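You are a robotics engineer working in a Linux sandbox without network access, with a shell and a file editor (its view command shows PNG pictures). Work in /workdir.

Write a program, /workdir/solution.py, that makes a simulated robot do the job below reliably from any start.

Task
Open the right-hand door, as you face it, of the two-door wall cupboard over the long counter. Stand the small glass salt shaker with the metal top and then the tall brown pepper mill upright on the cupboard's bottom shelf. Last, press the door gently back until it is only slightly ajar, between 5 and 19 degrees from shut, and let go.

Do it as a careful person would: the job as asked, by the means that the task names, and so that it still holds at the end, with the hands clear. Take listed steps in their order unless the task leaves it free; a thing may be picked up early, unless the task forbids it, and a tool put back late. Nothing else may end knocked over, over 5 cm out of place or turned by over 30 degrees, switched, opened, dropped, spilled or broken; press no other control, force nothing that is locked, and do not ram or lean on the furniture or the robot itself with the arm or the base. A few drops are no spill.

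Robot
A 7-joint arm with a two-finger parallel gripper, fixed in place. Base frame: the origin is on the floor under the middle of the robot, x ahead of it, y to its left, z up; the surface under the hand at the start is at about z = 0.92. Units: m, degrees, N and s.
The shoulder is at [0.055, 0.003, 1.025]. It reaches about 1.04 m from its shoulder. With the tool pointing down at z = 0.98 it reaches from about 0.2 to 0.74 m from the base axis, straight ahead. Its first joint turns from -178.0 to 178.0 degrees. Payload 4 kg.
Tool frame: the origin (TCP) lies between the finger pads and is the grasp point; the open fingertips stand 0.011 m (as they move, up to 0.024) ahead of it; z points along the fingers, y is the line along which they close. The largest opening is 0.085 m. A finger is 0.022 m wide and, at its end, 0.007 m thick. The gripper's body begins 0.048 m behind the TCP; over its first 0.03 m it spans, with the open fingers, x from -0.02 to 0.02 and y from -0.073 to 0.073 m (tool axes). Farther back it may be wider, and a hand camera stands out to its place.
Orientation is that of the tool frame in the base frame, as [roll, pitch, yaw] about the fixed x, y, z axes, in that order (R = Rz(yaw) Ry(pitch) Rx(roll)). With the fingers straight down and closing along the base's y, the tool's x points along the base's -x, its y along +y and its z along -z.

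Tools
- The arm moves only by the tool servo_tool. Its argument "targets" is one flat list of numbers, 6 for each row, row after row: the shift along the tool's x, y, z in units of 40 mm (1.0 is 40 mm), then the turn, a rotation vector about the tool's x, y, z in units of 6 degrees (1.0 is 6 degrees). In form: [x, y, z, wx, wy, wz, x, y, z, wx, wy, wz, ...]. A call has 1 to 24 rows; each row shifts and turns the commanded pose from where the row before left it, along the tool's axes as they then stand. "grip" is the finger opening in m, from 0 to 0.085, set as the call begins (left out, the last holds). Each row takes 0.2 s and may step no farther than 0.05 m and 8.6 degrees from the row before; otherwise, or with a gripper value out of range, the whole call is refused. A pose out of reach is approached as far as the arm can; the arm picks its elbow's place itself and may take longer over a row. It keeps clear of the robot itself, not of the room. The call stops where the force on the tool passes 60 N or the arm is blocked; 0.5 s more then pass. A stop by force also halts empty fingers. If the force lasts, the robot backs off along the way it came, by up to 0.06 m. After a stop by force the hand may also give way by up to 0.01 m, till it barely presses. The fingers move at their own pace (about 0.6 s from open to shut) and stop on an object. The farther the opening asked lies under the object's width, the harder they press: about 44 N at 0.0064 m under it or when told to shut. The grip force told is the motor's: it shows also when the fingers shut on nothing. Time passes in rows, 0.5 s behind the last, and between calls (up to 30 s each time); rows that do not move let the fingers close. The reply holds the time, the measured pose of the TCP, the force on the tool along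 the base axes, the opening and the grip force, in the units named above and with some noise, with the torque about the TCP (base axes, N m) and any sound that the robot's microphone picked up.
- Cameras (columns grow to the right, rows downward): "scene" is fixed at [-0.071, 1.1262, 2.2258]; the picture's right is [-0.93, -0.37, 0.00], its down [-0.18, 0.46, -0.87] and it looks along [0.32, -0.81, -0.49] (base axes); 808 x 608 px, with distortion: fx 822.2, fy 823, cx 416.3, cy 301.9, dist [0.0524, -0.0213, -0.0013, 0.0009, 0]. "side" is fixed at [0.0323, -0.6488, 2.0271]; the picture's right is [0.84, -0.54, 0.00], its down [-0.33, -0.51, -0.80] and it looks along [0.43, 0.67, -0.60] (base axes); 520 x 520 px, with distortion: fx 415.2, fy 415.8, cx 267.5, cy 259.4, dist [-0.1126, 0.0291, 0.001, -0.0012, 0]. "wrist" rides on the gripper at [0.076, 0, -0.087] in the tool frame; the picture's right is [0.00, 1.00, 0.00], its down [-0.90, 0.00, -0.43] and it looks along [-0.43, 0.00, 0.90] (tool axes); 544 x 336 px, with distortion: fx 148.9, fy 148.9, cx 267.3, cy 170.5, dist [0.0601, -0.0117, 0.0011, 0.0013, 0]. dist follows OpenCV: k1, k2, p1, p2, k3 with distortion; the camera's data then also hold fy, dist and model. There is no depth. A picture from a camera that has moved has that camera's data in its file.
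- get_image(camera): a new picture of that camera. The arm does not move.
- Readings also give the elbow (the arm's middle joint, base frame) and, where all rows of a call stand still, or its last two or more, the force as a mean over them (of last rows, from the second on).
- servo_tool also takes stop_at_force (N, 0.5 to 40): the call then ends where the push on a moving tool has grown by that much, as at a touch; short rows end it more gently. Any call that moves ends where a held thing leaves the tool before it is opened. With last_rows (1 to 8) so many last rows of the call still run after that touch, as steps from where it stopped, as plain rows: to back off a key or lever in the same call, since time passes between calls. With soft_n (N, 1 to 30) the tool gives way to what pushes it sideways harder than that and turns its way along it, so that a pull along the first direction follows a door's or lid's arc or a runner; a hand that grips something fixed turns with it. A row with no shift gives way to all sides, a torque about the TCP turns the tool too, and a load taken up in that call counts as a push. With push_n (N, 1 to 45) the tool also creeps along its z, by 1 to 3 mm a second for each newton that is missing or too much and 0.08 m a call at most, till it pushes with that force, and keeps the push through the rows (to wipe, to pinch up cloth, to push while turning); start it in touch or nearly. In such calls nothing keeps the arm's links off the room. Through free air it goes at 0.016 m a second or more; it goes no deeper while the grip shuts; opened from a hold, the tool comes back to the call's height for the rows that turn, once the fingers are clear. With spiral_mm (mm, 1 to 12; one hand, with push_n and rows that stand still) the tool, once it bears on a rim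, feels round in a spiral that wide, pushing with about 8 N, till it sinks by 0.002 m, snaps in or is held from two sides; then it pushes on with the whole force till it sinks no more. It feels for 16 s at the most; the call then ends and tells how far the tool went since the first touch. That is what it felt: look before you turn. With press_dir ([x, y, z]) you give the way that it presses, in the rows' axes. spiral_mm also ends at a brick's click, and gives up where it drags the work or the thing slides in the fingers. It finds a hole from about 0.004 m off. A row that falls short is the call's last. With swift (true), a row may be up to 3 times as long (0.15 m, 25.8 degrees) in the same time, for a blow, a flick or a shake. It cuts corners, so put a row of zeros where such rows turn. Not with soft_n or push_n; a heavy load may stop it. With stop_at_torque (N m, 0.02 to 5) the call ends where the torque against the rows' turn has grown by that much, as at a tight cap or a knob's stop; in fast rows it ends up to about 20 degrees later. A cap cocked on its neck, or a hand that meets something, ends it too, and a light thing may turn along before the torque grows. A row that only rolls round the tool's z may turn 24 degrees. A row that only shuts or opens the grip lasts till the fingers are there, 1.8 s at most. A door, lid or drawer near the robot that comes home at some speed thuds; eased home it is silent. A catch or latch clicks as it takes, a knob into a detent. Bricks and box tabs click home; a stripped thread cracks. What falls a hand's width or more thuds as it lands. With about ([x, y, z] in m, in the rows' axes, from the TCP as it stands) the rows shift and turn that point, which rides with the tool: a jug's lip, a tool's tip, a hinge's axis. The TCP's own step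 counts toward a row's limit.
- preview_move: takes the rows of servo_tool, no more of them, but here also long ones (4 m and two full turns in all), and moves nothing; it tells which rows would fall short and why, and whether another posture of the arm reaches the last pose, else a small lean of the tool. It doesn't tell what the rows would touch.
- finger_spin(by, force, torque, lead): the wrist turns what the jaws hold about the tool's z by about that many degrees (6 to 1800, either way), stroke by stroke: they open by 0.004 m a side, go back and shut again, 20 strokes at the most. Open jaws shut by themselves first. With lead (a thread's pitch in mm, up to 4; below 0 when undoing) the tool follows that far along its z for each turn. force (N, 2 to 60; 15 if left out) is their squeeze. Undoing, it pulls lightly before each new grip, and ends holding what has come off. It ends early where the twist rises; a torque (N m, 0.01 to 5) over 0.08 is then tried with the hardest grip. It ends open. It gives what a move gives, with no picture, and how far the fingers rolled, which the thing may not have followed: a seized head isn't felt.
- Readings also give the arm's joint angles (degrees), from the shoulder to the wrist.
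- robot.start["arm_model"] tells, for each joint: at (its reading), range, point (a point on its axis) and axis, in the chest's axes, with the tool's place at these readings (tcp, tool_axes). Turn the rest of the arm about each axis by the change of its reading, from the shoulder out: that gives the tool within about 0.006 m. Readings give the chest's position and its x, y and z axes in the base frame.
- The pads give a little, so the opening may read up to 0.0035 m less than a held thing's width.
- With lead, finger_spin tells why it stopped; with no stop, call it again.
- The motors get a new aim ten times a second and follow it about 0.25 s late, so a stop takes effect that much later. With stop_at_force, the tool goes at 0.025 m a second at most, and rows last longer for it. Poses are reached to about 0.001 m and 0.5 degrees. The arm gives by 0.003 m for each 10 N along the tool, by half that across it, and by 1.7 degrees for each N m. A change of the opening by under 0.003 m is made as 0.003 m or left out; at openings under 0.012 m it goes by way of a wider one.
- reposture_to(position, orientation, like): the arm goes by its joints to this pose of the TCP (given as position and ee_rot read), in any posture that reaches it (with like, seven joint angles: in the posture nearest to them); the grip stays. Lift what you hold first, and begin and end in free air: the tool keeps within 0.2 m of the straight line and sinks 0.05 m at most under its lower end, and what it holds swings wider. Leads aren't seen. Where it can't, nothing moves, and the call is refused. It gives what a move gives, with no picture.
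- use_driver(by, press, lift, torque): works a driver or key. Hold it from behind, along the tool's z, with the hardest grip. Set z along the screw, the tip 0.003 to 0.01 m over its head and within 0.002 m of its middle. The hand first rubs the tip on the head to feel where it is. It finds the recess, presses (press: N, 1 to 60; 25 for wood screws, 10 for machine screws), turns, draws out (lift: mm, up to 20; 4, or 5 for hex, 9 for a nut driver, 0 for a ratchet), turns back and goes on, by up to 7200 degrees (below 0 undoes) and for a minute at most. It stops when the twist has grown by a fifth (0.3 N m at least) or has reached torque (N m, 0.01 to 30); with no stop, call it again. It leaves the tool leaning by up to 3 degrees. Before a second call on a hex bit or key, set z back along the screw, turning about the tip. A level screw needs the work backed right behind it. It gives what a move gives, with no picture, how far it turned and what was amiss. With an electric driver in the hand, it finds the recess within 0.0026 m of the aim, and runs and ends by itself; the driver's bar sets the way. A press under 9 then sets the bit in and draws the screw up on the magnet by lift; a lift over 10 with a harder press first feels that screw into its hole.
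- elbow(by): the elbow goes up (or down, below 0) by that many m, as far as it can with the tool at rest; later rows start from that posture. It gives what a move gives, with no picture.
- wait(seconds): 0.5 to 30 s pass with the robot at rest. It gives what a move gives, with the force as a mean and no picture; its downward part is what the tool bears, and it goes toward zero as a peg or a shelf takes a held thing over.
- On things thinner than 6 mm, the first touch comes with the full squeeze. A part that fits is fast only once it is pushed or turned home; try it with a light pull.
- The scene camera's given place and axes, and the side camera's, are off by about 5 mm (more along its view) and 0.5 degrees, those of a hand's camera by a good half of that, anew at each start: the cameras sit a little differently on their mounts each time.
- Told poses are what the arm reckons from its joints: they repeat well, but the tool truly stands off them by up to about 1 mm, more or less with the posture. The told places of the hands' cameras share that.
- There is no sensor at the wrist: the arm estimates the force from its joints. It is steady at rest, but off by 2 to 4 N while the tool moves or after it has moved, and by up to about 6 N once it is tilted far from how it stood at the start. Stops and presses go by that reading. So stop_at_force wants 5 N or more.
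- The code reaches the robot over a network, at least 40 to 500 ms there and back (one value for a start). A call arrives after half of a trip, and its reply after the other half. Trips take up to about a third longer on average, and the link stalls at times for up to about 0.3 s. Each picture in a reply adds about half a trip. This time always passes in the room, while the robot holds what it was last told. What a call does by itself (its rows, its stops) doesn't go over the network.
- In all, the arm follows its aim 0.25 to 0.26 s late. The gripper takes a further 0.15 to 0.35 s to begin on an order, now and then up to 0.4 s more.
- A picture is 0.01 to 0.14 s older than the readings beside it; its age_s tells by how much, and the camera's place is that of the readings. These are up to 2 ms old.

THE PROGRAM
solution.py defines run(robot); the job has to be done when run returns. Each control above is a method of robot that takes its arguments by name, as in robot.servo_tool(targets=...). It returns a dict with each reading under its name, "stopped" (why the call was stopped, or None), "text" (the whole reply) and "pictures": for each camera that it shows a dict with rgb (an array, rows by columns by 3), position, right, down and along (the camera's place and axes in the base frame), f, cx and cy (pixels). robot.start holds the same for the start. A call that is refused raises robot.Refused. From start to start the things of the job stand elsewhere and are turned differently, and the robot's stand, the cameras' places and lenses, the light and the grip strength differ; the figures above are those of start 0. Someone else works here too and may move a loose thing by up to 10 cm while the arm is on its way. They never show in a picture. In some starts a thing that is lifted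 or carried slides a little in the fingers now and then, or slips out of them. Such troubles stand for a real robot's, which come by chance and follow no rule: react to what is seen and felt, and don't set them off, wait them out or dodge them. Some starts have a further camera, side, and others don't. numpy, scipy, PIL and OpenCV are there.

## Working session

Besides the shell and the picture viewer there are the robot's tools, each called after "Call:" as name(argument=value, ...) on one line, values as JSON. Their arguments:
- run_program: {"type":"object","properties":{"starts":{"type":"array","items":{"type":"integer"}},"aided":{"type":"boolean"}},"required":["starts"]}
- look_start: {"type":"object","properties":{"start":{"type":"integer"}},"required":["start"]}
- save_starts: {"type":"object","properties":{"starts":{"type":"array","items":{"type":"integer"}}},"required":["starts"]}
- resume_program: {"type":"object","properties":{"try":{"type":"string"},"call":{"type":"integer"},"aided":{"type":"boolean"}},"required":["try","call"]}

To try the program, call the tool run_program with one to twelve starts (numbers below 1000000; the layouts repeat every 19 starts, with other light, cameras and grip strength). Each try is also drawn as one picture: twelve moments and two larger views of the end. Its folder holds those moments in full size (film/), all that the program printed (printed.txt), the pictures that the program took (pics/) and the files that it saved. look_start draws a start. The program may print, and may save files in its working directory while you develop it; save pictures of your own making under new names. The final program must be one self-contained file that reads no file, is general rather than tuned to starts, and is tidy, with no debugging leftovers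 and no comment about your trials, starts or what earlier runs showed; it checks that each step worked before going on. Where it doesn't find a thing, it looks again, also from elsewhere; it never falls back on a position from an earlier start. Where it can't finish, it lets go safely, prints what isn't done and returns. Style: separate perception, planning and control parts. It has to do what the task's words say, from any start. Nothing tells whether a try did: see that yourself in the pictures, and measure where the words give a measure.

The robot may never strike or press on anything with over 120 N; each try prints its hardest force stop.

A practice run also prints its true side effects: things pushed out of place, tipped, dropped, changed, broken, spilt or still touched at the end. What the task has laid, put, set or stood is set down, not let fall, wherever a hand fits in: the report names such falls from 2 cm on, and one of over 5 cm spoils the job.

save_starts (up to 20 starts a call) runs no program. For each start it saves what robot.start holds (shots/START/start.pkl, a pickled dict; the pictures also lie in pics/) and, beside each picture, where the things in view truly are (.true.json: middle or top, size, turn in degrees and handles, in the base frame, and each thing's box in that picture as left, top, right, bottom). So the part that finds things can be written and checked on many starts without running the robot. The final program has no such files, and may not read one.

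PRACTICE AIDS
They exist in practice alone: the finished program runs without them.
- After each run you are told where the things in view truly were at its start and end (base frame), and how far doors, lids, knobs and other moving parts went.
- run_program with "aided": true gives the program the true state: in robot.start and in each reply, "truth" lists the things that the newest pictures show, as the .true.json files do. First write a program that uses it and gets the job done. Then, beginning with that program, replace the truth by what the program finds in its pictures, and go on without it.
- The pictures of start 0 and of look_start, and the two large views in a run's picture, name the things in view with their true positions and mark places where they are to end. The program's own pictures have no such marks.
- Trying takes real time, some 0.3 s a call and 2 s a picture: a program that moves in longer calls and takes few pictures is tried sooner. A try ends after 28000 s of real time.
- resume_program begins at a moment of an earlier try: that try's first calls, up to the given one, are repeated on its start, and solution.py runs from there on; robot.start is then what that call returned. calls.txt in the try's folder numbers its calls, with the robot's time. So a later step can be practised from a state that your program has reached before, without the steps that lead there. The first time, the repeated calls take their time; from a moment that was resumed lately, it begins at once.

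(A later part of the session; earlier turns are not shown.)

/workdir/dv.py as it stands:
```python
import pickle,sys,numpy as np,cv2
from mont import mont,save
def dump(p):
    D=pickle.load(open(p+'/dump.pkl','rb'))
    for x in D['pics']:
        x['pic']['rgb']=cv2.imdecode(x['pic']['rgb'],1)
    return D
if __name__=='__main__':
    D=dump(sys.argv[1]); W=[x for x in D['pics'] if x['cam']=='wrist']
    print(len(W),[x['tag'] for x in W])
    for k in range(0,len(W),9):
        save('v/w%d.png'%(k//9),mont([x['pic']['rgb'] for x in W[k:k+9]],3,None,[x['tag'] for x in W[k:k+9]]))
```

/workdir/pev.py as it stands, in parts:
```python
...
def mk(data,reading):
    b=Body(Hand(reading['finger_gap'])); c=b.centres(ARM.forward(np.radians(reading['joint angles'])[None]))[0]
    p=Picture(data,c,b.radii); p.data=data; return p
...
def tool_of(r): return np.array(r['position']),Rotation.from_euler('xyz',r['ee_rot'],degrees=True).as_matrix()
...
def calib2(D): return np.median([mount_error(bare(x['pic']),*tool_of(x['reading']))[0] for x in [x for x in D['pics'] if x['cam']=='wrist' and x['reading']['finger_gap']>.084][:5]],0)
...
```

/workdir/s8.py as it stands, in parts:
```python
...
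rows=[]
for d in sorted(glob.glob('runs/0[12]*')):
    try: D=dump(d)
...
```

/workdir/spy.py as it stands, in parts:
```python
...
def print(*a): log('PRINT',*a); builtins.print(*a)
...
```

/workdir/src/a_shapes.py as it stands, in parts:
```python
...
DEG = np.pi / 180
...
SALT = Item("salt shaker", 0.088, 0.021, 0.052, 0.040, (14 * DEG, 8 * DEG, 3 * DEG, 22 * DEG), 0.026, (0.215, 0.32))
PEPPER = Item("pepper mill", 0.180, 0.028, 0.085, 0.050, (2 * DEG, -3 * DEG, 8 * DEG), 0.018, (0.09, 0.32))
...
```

Call:
run_program(starts=[101,103,105,106,110], aided=true)

```text
start 101: the program ran to its end; ended at 225 s after 113 calls; force stops 0; side effects: none; picture: runs/023_start101/film.png
truly, at the start (base frame, m): right pantry cupboard door middle [0.727, 0.101, 1.818], turned to 0.0 degrees (shut 0.0, open 108.0); salt shaker middle [0.307, 0.052, 0.964], turned 99.0 degrees; pepper mill middle [0.401, -0.083, 1.01], turned -67.0 degrees; kitchen scale tare button middle [0.591, 0.187, 0.939], slid to -0.0 (shut 0.0, open 0.002); stoneware mixing bowl middle [0.69, 0.0, 0.977], turned -90.0 degrees; kitchen scale middle [0.675, 0.245, 0.929], turned -88.0 degrees; trivet middle [0.65, -0.25, 0.929], turned -82.0 degrees; dial middle [0.825, -0.18, 0.968], turned to 0.0 degrees (shut 0.0, open 355.0)
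truly, at the end (base frame, m): right pantry cupboard door middle [0.727, 0.101, 1.818], turned to 0.0 degrees (shut 0.0, open 108.0); salt shaker middle [0.3, 0.06, 0.964], turned 101.0 degrees; pepper mill middle [0.404, -0.087, 1.01], turned -70.0 degrees; trivet middle [0.65, -0.25, 0.929], turned -82.0 degrees
truly, parts that move: right pantry cupboard door turns from 0 (shut) to 108 (open) degrees: 0 at the start, 0 to 0 on the way, 0 at the end; kitchen scale tare button slides from 0 (shut) to 2 (open) mm: -0 at the start, -0 to -0 on the way, -0 at the end; dial turns from 0 (shut) to 355 (open) degrees: 0 at the start, 0 to 0 on the way, 0 at the end; left pantry cupboard door turns from 0 (shut) to 108 (open) degrees: 0 at the start, 0 to 0 on the way, 0 at the end

start 103: the program ran to its end; ended at 204 s after 108 calls; force stops 1, the hardest at 75 N; side effects: none; picture: runs/023_start103/film.png
truly, at the start (base frame, m): right pantry cupboard door middle [0.627, 0.001, 1.818], turned to 0.0 degrees (shut 0.0, open 108.0); salt shaker middle [0.394, 0.115, 0.964], turned 3.0 degrees; pepper mill middle [0.333, -0.189, 1.01], turned -86.0 degrees; kitchen scale tare button middle [0.491, 0.087, 0.939], slid to -0.0 (shut 0.0, open 0.002); stoneware mixing bowl middle [0.59, -0.1, 0.977], turned -90.0 degrees; kitchen scale middle [0.575, 0.145, 0.929], turned -88.0 degrees; pepper top middle [0.522, 0.378, 0.944], turned -90.0 degrees; serving spoon middle [0.61, 0.278, 0.931], turned 2.0 degrees
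truly, at the end (base frame, m): right pantry cupboard door middle [0.627, 0.001, 1.818], turned to 0.0 degrees (shut 0.0, open 108.0); salt shaker middle [0.391, 0.112, 0.964], turned 61.0 degrees; pepper mill middle [0.342, -0.187, 1.01], turned -85.0 degrees; trivet middle [0.55, -0.35, 0.929], turned -82.0 degrees; stoneware mixing bowl middle [0.59, -0.1, 0.977], turned -90.0 degrees; measuring jug middle [0.55, -0.55, 0.992], turned -104.0 degrees
truly, parts that move: right pantry cupboard door turns from 0 (shut) to 108 (open) degrees: 0 at the start, 0 to 0 on the way, 0 at the end; kitchen scale tare button slides from 0 (shut) to 2 (open) mm: -0 at the start, -0 to -0 on the way, -0 at the end; left pantry cupboard door turns from 0 (shut) to 108 (open) degrees: 0 at the start, 0 to 0 on the way, 0 at the end; dial turns from 0 (shut) to 355 (open) degrees: 0 at the start, 0 to 0 on the way, 0 at the end

start 105: the program ran to its end; ended at 158 s after 75 calls; force stops 0; side effects: none; picture: runs/023_start105/film.png
truly, at the start (base frame, m): right pantry cupboard door middle [0.627, 0.101, 1.818], turned to 0.0 degrees (shut 0.0, open 108.0); salt shaker middle [0.372, 0.252, 0.964], turned 20.0 degrees; pepper mill middle [0.293, 0.014, 1.01], turned 4.0 degrees; stoneware mixing bowl middle [0.59, 0.0, 0.977], turned -90.0 degrees; trivet middle [0.55, -0.25, 0.929], turned -82.0 degrees; dial middle [0.725, -0.18, 0.968], turned to 0.0 degrees (shut 0.0, open 355.0); kitchen timer middle [0.725, -0.18, 0.937], turned -105.0 degrees; kitchen scale tare button middle [0.491, 0.187, 0.939], slid to -0.0 (shut 0.0, open 0.002); lid middle [0.86, 0.0, 1.051], turned -98.0 degrees; measuring jug middle [0.55, -0.45, 0.992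], turned -104.0 degrees; kitchen scale middle [0.575, 0.245, 0.929], turned -88.0 degrees; fragrant rice box middle [0.87, -0.14, 1.005], turned -85.0 degrees; tomato puree carton middle [0.86, 0.0, 0.986], turned -98.0 degrees; lid middle [0.88, 0.095, 1.014], turned -74.0 degrees
truly, at the end (base frame, m): right pantry cupboard door middle [0.627, 0.101, 1.818], turned to 0.0 degrees (shut 0.0, open 108.0); salt shaker middle [0.374, 0.252, 0.964], turned 13.0 degrees; pepper mill middle [0.294, 0.028, 1.01], turned 5.0 degrees; stoneware mixing bowl middle [0.59, 0.0, 0.977], turned -90.0 degrees; trivet middle [0.55, -0.25, 0.929], turned -82.0 degrees; kitchen scale tare button middle [0.491, 0.187, 0.939], slid to -0.0 (shut 0.0, open 0.002)
truly, parts that move: right pantry cupboard door turns from 0 (shut) to 108 (open) degrees: 0 at the start, 0 to 0 on the way, 0 at the end; dial turns from 0 (shut) to 355 (open) degrees: 0 at the start, 0 to 0 on the way, 0 at the end; kitchen scale tare button slides from 0 (shut) to 2 (open) mm: -0 at the start, -0 to -0 on the way, -0 at the end; left pantry cupboard door turns from 0 (shut) to 108 (open) degrees: 0 at the start, 0 to 0 on the way, 0 at the end

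start 106: the program ran to its end; ended at 240 s after 113 calls; force stops 0; side effects: salt tipped; picture: runs/023_start106/film.png
truly, at the start (base frame, m): right pantry cupboard door middle [0.627, 0.001, 1.818], turned to 0.0 degrees (shut 0.0, open 108.0); salt shaker middle [0.339, 0.338, 0.964], turned -89.0 degrees; pepper mill middle [0.36, 0.129, 1.01], turned 163.0 degrees; kitchen scale tare button middle [0.491, 0.087, 0.939], slid to -0.0 (shut 0.0, open 0.002); kitchen scale middle [0.575, 0.145, 0.929], turned -88.0 degrees; stoneware mixing bowl middle [0.59, -0.1, 0.977], turned -90.0 degrees; serving spoon middle [0.61, 0.278, 0.931], turned 2.0 degrees; pepper top middle [0.522, 0.378, 0.944], turned -90.0 degrees; hollowed pepper middle [0.63, 0.385, 0.961], turned -53.0 degrees; lid middle [0.868, 0.095, 1.014], turned -86.0 degrees; lid middle [0.88, 0.155, 1.014], turned -98.0 degrees; lid middle [0.86, -0.065, 1.051], turned -98.0 degrees; lid middle [0.88, 0.03, 1.014], turned -74.0 degrees; spice jar middle [0.868, 0.095, 0.97], turned -86.0 degrees; olive oil bottle middle [0.865, 0.25, 1.064], turned -80.0 degrees; hollowed pepper middle [0.565, 0.485, 0.964], turned -90.0 degrees
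truly, at the end (base frame, m): right pantry cupboard door middle [0.627, 0.001, 1.818], turned to 0.0 degrees (shut 0.0, open 108.0); salt shaker middle [0.309, 0.38, 0.939], turned 99.0 degrees; pepper mill middle [0.363, 0.133, 1.01], turned 158.0 degrees; kitchen scale tare button middle [0.491, 0.087, 0.939], slid to -0.0 (shut 0.0, open 0.002); stoneware mixing bowl middle [0.59, -0.1, 0.977], turned -90.0 degrees; kitchen scale middle [0.575, 0.145, 0.929], turned -88.0 degrees
truly, parts that move: right pantry cupboard door turns from 0 (shut) to 108 (open) degrees: 0 at the start, 0 to 0 on the way, 0 at the end; kitchen scale tare button slides from 0 (shut) to 2 (open) mm: -0 at the start, -0 to -0 on the way, -0 at the end; left pantry cupboard door turns from 0 (shut) to 108 (open) degrees: 0 at the start, 0 to 0 on the way, 0 at the end; cooker hood high fan button slides from 0 (shut) to 2 (open) mm: -0 at the start, -0 to -0 on the way, -0 at the end; oven dial turns from 0 (shut) to 260 (open) degrees: 0 at the start, 0 to 0 on the way, 0 at the end

start 110: the program ran to its end; ended at 214 s after 109 calls; force stops 0; side effects: none; picture: runs/023_start110/film.png
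truly, at the start (base frame, m): right pantry cupboard door middle [0.677, 0.051, 1.818], turned to 0.0 degrees (shut 0.0, open 108.0); salt shaker middle [0.327, 0.204, 0.964], turned 171.0 degrees; pepper mill middle [0.323, -0.091, 1.01], turned -108.0 degrees; kitchen scale tare button middle [0.541, 0.137, 0.939], slid to -0.0 (shut 0.0, open 0.002); stoneware mixing bowl middle [0.64, -0.05, 0.977], turned -90.0 degrees; kitchen scale middle [0.625, 0.195, 0.929], turned -88.0 degrees; serving spoon middle [0.66, 0.328, 0.931], turned 2.0 degrees; pepper top middle [0.572, 0.428, 0.944], turned -90.0 degrees; trivet middle [0.6, -0.3, 0.929], turned -82.0 degrees; hollowed pepper middle [0.68, 0.435, 0.961], turned -53.0 degrees; lid middle [0.918, 0.092, 1.014], turned -86.0 degrees; dial middle [0.775, -0.23, 0.968], turned to 0.0 degrees (shut 0.0, open 355.0); lid middle [0.91, -0.068, 1.051], turned -98.0 degrees
truly, at the end (base frame, m): right pantry cupboard door middle [0.677, 0.051, 1.818], turned to 0.0 degrees (shut 0.0, open 108.0); salt shaker middle [0.329, 0.188, 0.964], turned 173.0 degrees; pepper mill middle [0.323, -0.095, 1.01], turned -109.0 degrees; trivet middle [0.6, -0.3, 0.929], turned -82.0 degrees; stoneware mixing bowl middle [0.64, -0.05, 0.977], turned -90.0 degrees
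truly, parts that move: right pantry cupboard door turns from 0 (shut) to 108 (open) degrees: 0 at the start, 0 to 0 on the way, 0 at the end; kitchen scale tare button slides from 0 (shut) to 2 (open) mm: -0 at the start, -0 to -0 on the way, -0 at the end; dial turns from 0 (shut) to 355 (open) degrees: 0 at the start, 0 to 0 on the way, 0 at the end; left pantry cupboard door turns from 0 (shut) to 108 (open) degrees: 0 at the start, 0 to 0 on the way, 0 at the end
```

```bash
cd /workdir && cat > h0.py <<'EOF'
from pev import *
import pickle
out=[]
for d in sorted(glob.glob('runs/0[12]*')):
    try: D=dump(d); e=calib2(D)
    except Exception: continue
    for b in D['pics']:
        if b['cam']=='wrist' and b['tag'].endswith('put') and b.get('hand') and b['hand'][0]:
            name,dip,drop=b['hand']; T=b['truth'].get(name); tcp,tool=tool_of(b['reading'])
            g=[o for n,kw,o,t in D['log'][:b['call']] if kw.get('grip')==0.0][-1]
            if b['reading']['finger_gap']<.02: continue
            tdip=dip; true=None; it=SALT if name==SALT.name else PEPPER
            if d.startswith('runs/023'): tdip=-np.arcsin(tool_of(g)[1][2,2])
            if T and name in b['seen']:
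                if (T.get('tilt') or 0)>90: continue
                up=np.cos(tdip)*tool[:,0]-np.sin(tdip)*tool[:,2]; fw=np.cross(up,tool[:,1]); v=np.array(T['centre'])-tcp
                true=np.array([it.height/2-v@up,v@fw,tdip])
                if abs(np.degrees(np.arccos(up[2]))-(T.get('tilt') or 0))>4: print('tilt differs',d,b['call'],np.degrees(np.arccos(up[2])),T.get('tilt'))
            out.append(dict(d=d[5:],call=b['call'],x=dict(pic=b['pic'],reading=b['reading'],cam='wrist'),e=e,name=name,dip=dip,drop=drop,true=true,g0=g['finger_gap']))
pickle.dump(out,open('held.pkl','wb')); print(len(out),sum(o['true'] is not None for o in out))
ims=[]
for o in out:
    if o['d'].startswith('023') and o['true'] is not None:
        im=cv2.resize((255*(o['x']['pic']['rgb'][70:290,190:345]/255.)**.75).astype(np.uint8),(155,220)); t=o['true']
        cv2.putText(im,'%.0f %.0f %.0f'%(t[0]*1e3,t[1]*1e3,(t[2]-o['dip'])/DEG),(2,14),0,.5,(255,255,0),1); ims.append(im)
ims+=[ims[0]*0]*(-len(ims)%11)
cv2.imwrite('v/x.png',np.vstack([np.hstack(ims[k:k+11]) for k in range(0,len(ims),11)])[...,::-1])
EOF
python h0.py
```

```text
tilt differs runs/023_start103 22 5.602894960413565 0
tilt differs runs/023_start106 54 20.904940655737594 0
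tilt differs runs/023_start106 85 14.292290465477205 3
188 139/workdir/h0.py:18: RuntimeWarning: invalid value encountered in arccos
  if abs(np.degrees(np.arccos(up[2]))-(T.get('tilt') or 0))>4: print('tilt differs',d,b['call'],np.degrees(np.arccos(up[2])),T.get('tilt'))
```

View /workdir/v/x.png

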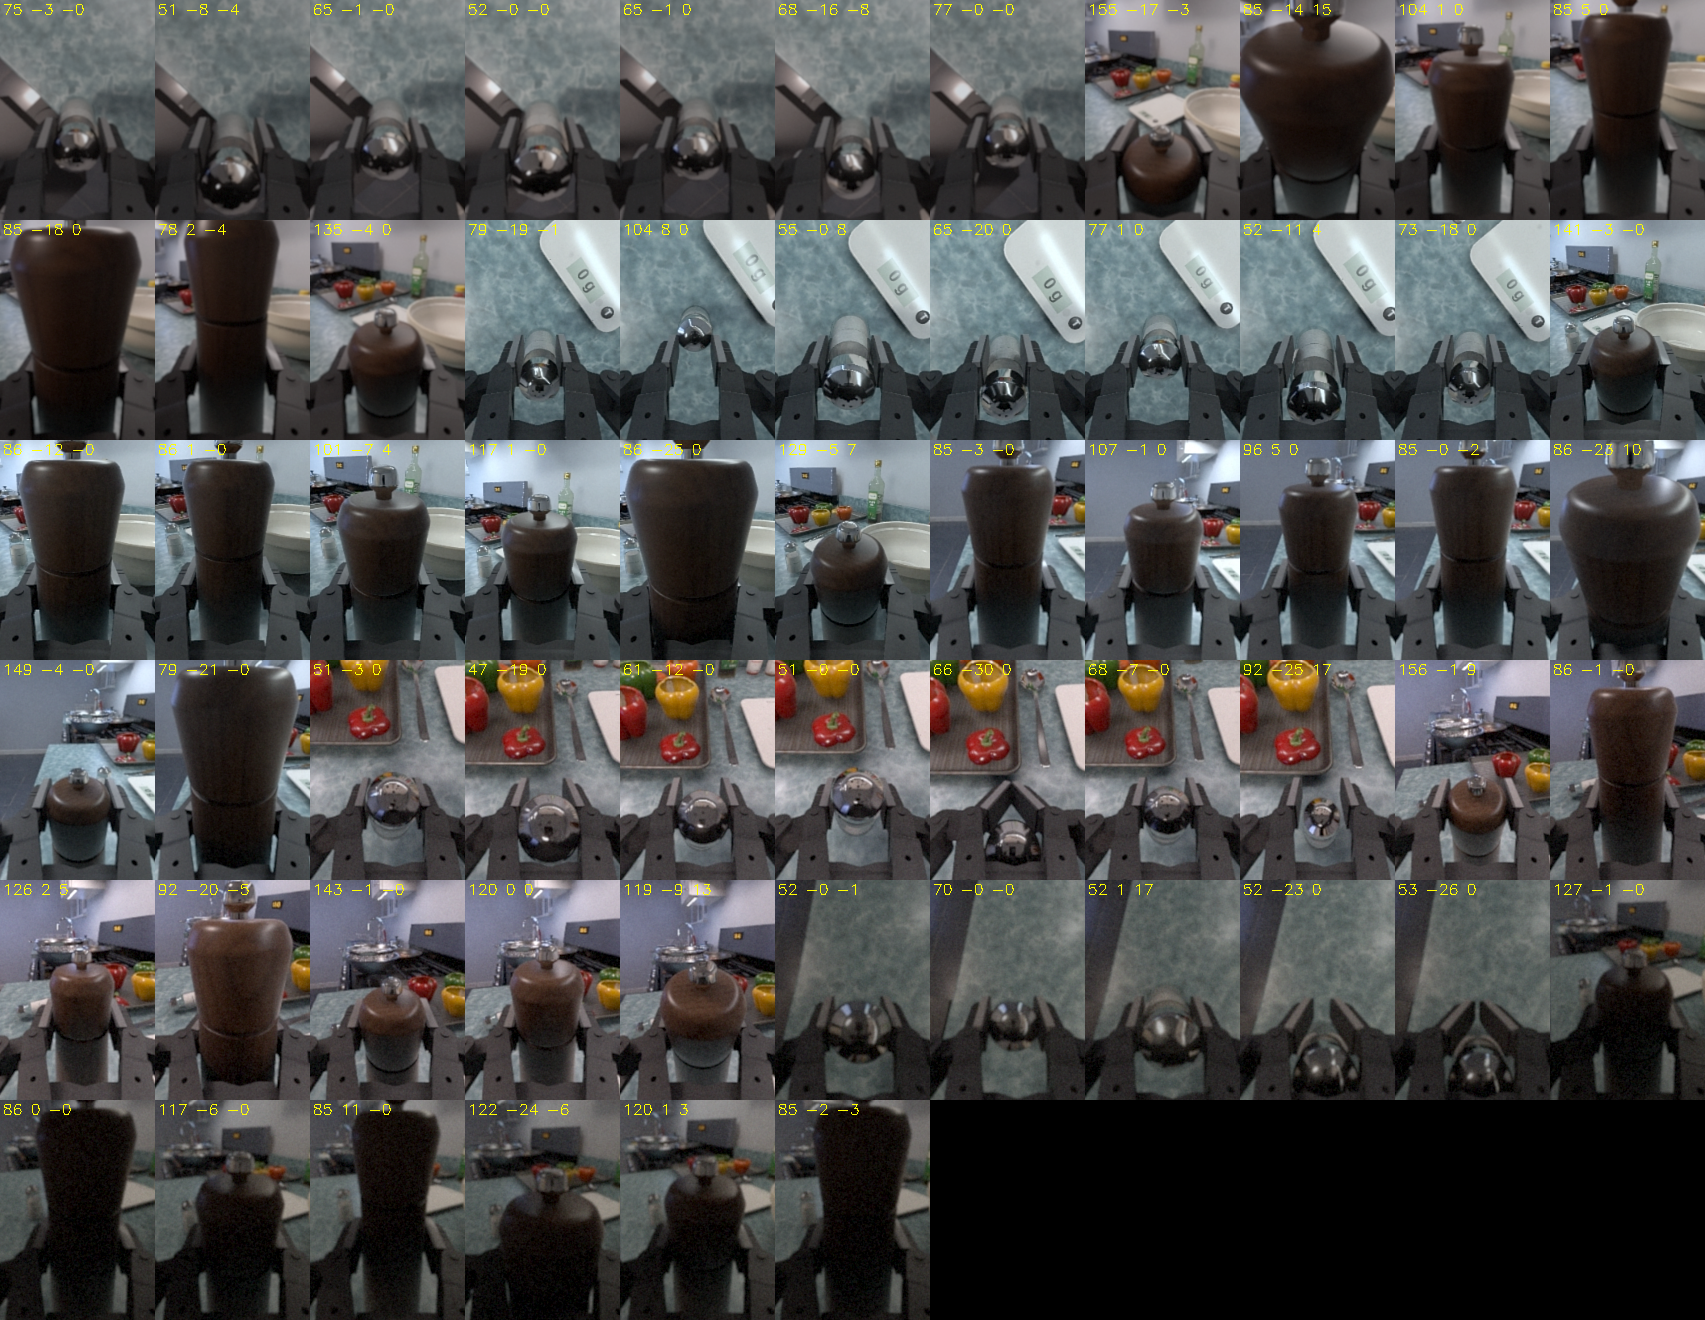

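```bash
cd /workdir && wc -l src/*.py && cat build.sh && cat src/a_shapes.py
```

```text
   273 src/a_shapes.py
   476 src/b_perception.py
   718 src/c_planning.py
   114 src/d_control.py
   396 src/e_job.py
  1977 total
#!/bin/bash
# build.sh final | spy [NOSIDE] [DROPS]
cd /workdir; cat src/[a-e]_*.py > solution.py
if [ "$1" = spy ]; then printf '\nNOSIDE=%s; DROPS=%s\n' "${2:-False}" "${3:-()}" >> solution.py; cat spy.py >> solution.py; fi
python -m py_compile solution.py && python -m pyflakes solution.py 2>/dev/null | head
"""Put the salt shaker and the pepper mill away in the wall cupboard and leave its door ajar.

The file has five parts: the shapes of things, perception, planning, control and the job itself.
Lengths are in metres and angles in radians. A pose is [x, y, z, yaw, dip] in the base frame: the
hand with its camera on top and its fingers closing level, heading along yaw and pointing dip below
the horizontal. The kitchen frame has its origin on the floor under the right door's hinge, x into
the cupboard and y along the shut doors; where it lies is found from the pictures.
"""
from contextlib import suppress
from dataclasses import dataclass, field, replace
from itertools import product

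import cv2
import numpy as np
from scipy.spatial.transform import Rotation

DEG = np.pi / 180
UP = np.array([0.0, 0.0, 1.0])


class Trouble(Exception):
    """A step could not be done."""


class Slipped(Trouble):
    """The held item has left the fingers."""


class Missing(Trouble):
    """An item isn't seen from any of the lookouts."""


# ======================================================================================
# Shapes
# ======================================================================================

COUNTER_Z = 0.92
COUNTER_FRONT = -0.438
COUNTER_ENDS = (-0.65, 0.87)
CLUTTER_FRONT = -0.14           # behind this line the counter holds the cooking things
SHELF_Z = 1.478
DOOR_WIDTH, DOOR_THICKNESS = 0.397, 0.018
DOOR_BOTTOM, DOOR_TOP = 1.46, 2.178
CUPBOARD_WIDTH = 0.797
HANDLE_XY = (-0.038, 0.362)     # axis of the upright bar, on the shut door
HANDLE_ENDS = (1.49, 1.65)
HANDLE_RADIUS = 0.006

FULL_GAP = 0.085


@dataclass(frozen=True)
class Item:
    """A round thing to put away."""
    name: str
    height: float
    radius: float
    grip_height: float
    grip_width: float
    dips: tuple                 # dips of the hand that suit it, the best first
    hover: float                # height over the shelf at which it is carried in
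    lane: tuple                 # the stretch of the shelf, along y, on which it may stand


SALT = Item("salt shaker", 0.088, 0.021, 0.052, 0.040, (14 * DEG, 8 * DEG, 3 * DEG, 22 * DEG), 0.026, (0.215, 0.32))
PEPPER = Item("pepper mill", 0.180, 0.028, 0.085, 0.050, (2 * DEG, -3 * DEG, 8 * DEG), 0.018, (0.09, 0.32))


def turned(points, angle):
    """Points turned about the z axis."""
    x, y, z = np.moveaxis(np.asarray(points, float), -1, 0)
    c, s = np.cos(angle), np.sin(angle)
    return np.stack(np.broadcast_arrays(c * x - s * y, s * x + c * y, z), -1)


def nearest_turn(angle, near):
    """The angle, give or take whole turns, that lies nearest to another."""
    return near + (angle - near + np.pi) % (2 * np.pi) - np.pi


def vectors(*parts):
    """Numbers and arrays joined along a new last axis."""
    return np.stack(np.broadcast_arrays(*parts), -1).astype(float)


@dataclass(frozen=True)
class Kitchen:
    """Where the kitchen frame lies in the base frame."""
    x: float
    y: float
    yaw: float

    def to_base(self, points):
        return turned(points, self.yaw) + [self.x, self.y, 0.0]

    def from_base(self, points):
        return turned(np.asarray(points, float) - [self.x, self.y, 0.0], -self.yaw)

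    def pose(self, points, yaw, dip):
        """The hand pose at a kitchen point, with a heading in the kitchen frame."""
        return vectors(*np.moveaxis(self.to_base(points), -1, 0), yaw + self.yaw, dip)


def pose_axes(poses):
    """The tool's x, y and z axes as the columns of a matrix."""
    yaw, dip = poses[..., 3], poses[..., 4]
    ahead = vectors(np.cos(yaw) * np.cos(dip), np.sin(yaw) * np.cos(dip), -np.sin(dip))
    across = vectors(np.sin(yaw), -np.cos(yaw), 0.0)
    return np.stack([np.cross(across, ahead), across, ahead], -1)


def shifted(poses, back=0.0, up=0.0):
    """Poses drawn back level along their heading, and raised."""
    yaw = poses[..., 3]
    return poses + vectors(-back * np.cos(yaw), -back * np.sin(yaw), up, 0.0, 0.0)


def drawn_back(poses, distance):
    """Poses drawn back along the fingers."""
    return shifted(poses, distance * np.cos(poses[..., 4]), distance * np.sin(poses[..., 4]))


@dataclass(frozen=True)
class Hand:
    """The fingers' opening and what they hold."""
    gap: float = FULL_GAP
    item: Item = None
    dip: float = 0.0            # dip at which the item stands upright
    drop: float = 0.0           # how far its foot lies below the TCP


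@dataclass(frozen=True)
class Spot:
    """Where an item is: the middle of its foot, and the direction from there to its top."""
    foot: np.ndarray
    axis: np.ndarray = field(default_factory=lambda: UP)

    @property
    def upright(self):
        return self.axis[2] > 0.9

    @property
    def heading(self):
        """Where its top points when it lies."""
        return np.arctan2(self.axis[1], self.axis[0])

    def point(self, height):
        return self.foot + height * self.axis

    def near(self, other, distance):
        return np.linalg.norm(self.foot - other.foot) < distance and self.axis @ other.axis > 0.9


@dataclass(frozen=True)
class Room:
    """What is known of the surroundings."""
    kitchen: Kitchen
    door: float = 0.0
    spots: dict = field(default_factory=dict)   # Item -> Spot, in the base frame
    clutter: float = CLUTTER_FRONT              # the hand keeps in front of this line, or high above the counter
    brush: float = 0.0                          # by how much it may cut the margin round the cooking things

    @property
    def crowded(self):
        """Whether the items are near enough to be in each other's way."""
        middles = [spot.point(item.height / 2) for item, spot in self.spots.items()]
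        return len(middles) == 2 and np.linalg.norm(middles[0] - middles[1]) < 0.2

    def with_item(self, item, spot):
        return replace(self, spots={**self.spots, item: spot})

    def without(self, item):
        return replace(self, spots={other: spot for other, spot in self.spots.items() if other != item})


class Arm:
    """Kinematics of the arm, for many postures at once."""

    def __init__(self, start):
        model = start["arm_model"]
        chest, origin = np.array(start["chest axes"]), np.array(start["chest position"])
        self.rest = np.radians(model["at"])
        self.limits = np.radians(model["range"])
        self.points = np.array(model["point"]) @ chest + origin
        self.axes = np.array(model["axis"]) @ chest
        self.axes /= np.linalg.norm(self.axes, axis=1, keepdims=True)
        self.tcp = np.array(model["tcp"]) @ chest + origin
        self.tool = Rotation.from_matrix((np.array(model["tool_axes"]) @ chest).T).as_matrix()
        self.skew = np.cross(np.eye(3), self.axes[:, None])

    def forward(self, q):
        """The TCP, the tool's axes, and a point on and the direction of each joint's axis."""
        turn = np.broadcast_to(np.eye(3), q.shape[:-1] + (3, 3))
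        shift = np.zeros(q.shape[:-1] + (3,))
        points, axes = [], []
        for j, skew in enumerate(self.skew):
            points.append(turn @ self.points[j] + shift)
            axes.append(turn @ self.axes[j])
            angle = (q[..., j] - self.rest[j])[..., None, None]
            turn = turn @ (np.eye(3) + np.sin(angle) * skew + (1 - np.cos(angle)) * (skew @ skew))
            shift = points[j] - turn @ self.points[j]
        return turn @ self.tcp + shift, turn @ self.tool, np.stack(points, -2), np.stack(axes, -2)

    @staticmethod
    def _rates(links):
        """How fast each joint shifts and turns the tool."""
        tcp, _, points, axes = links
        return np.concatenate([np.cross(axes, tcp[:, None] - points), axes], -1)

    def solve(self, q, poses, steps):
        """Reach the poses with the least joint motion, as the servo does.

        Returns the postures, their links, the error left, and how far they are from singular ones.
        """
        wanted = pose_axes(poses)
        for step in range(steps + 1):
            links = self.forward(q)
            rest = wanted @ links[1].swapaxes(1, 2)
            twist = (rest - rest.swapaxes(1, 2))[:, (2, 0, 1), (1, 2, 0)]
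            twist /= np.sqrt(np.maximum(1.0 + np.trace(rest, axis1=1, axis2=2), 1e-6))[:, None]
            error, rates = np.hstack([poses[:, :3] - links[0], twist]), self._rates(links)
            gram = rates.swapaxes(1, 2) @ rates + 1e-5 * np.eye(6)
            if step < steps:
                change = (rates @ np.linalg.solve(gram, error[..., None]))[..., 0]
                change /= np.maximum(1.0, np.abs(change).max(1, keepdims=True) / 0.6)
                q = np.clip(q + change, *self.limits.T)
        return q, links, np.linalg.norm(error, axis=1), np.sqrt(np.linalg.eigvalsh(gram)[:, 0])

    def swivel(self, q):
        """The elbow's height, the joint motion that raises it with the tool at rest, and how fast."""
        links = self.forward(q)
        points, axes = links[2:]
        direction = np.linalg.qr(self._rates(links), mode="complete")[0][..., 6]
        rate = (np.cross(axes[:, :3], points[:, 3:4] - points[:, :3])[..., 2] * direction[:, :3]).sum(1)
        return points[:, 3, 2], direction * np.sign(rate)[:, None], np.abs(rate)

    def slack(self, q):
        """The smallest distance of a joint from the end of its range."""
        return np.minimum(q - self.limits[:, 0], self.limits[:, 1] - q).min(-1)


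class Body:
    """The arm, the hand and its load as a set of balls."""

    ARM_RADII = (0.058, 0.056, 0.058, 0.06, 0.06, 0.058, 0.052, 0.05, 0.05, 0.048, 0.048)
    FINGERS = slice(11, 17)

    def __init__(self, hand):
        half = hand.gap / 2
        advance = np.sqrt(0.0575 ** 2 - (half - 0.0055) ** 2) - 0.044
        finger = [(half + 0.002, advance + 0.002, 0.011), (half + 0.004, advance - 0.018, 0.012),
                  (half + 0.017, advance - 0.040, 0.015), (0.04 + 0.4 * half, -0.058, 0.016),
                  (0.056, -0.08, 0.016)]
        balls = [(0.0, side * y, z, r) for y, z, r in finger for side in (1, -1)]
        balls += [(0.0, 0.0, -0.08, 0.035), (0.0, 0.0, -0.12, 0.039), (0.0, 0.0, -0.165, 0.039),
                  (0.0, 0.0, -0.21, 0.04), (0.0, 0.0, -0.255, 0.05), (-0.035, 0.0, -0.1, 0.023),
                  (0.076, 0.0, -0.095, 0.026), (0.055, 0.025, -0.148, 0.027), (0.055, -0.025, -0.148, 0.027)]
        if hand.item:
            up, r = np.array([np.cos(hand.dip), 0.0, -np.sin(hand.dip)]), hand.item.radius
            balls += [(*(h - hand.drop) * up, r) for h in np.linspace(r, hand.item.height - r, 5)]
        self.on_tool = np.array(balls)[:, :3]
        self.radii = np.r_[self.ARM_RADII, np.array(balls)[:, 3]]

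    def centres(self, links):
        tcp, tool, points, axes = links
        shoulder, elbow, wrist = points[:, 1:2], points[:, 3:4], points[:, 5:6]
        both = np.array([[1.0], [-1.0]])
        return np.concatenate([
            shoulder + np.array([[0.3], [0.55], [0.8]]) * (elbow - shoulder),
            elbow + 0.025 * both * axes[:, 3:4],
            elbow + np.array([[0.22], [0.42], [0.62], [0.8]]) * (wrist - elbow),
            wrist + 0.022 * both * axes[:, 5:6],
            tcp[:, None] + self.on_tool @ tool.swapaxes(1, 2)], 1)
```

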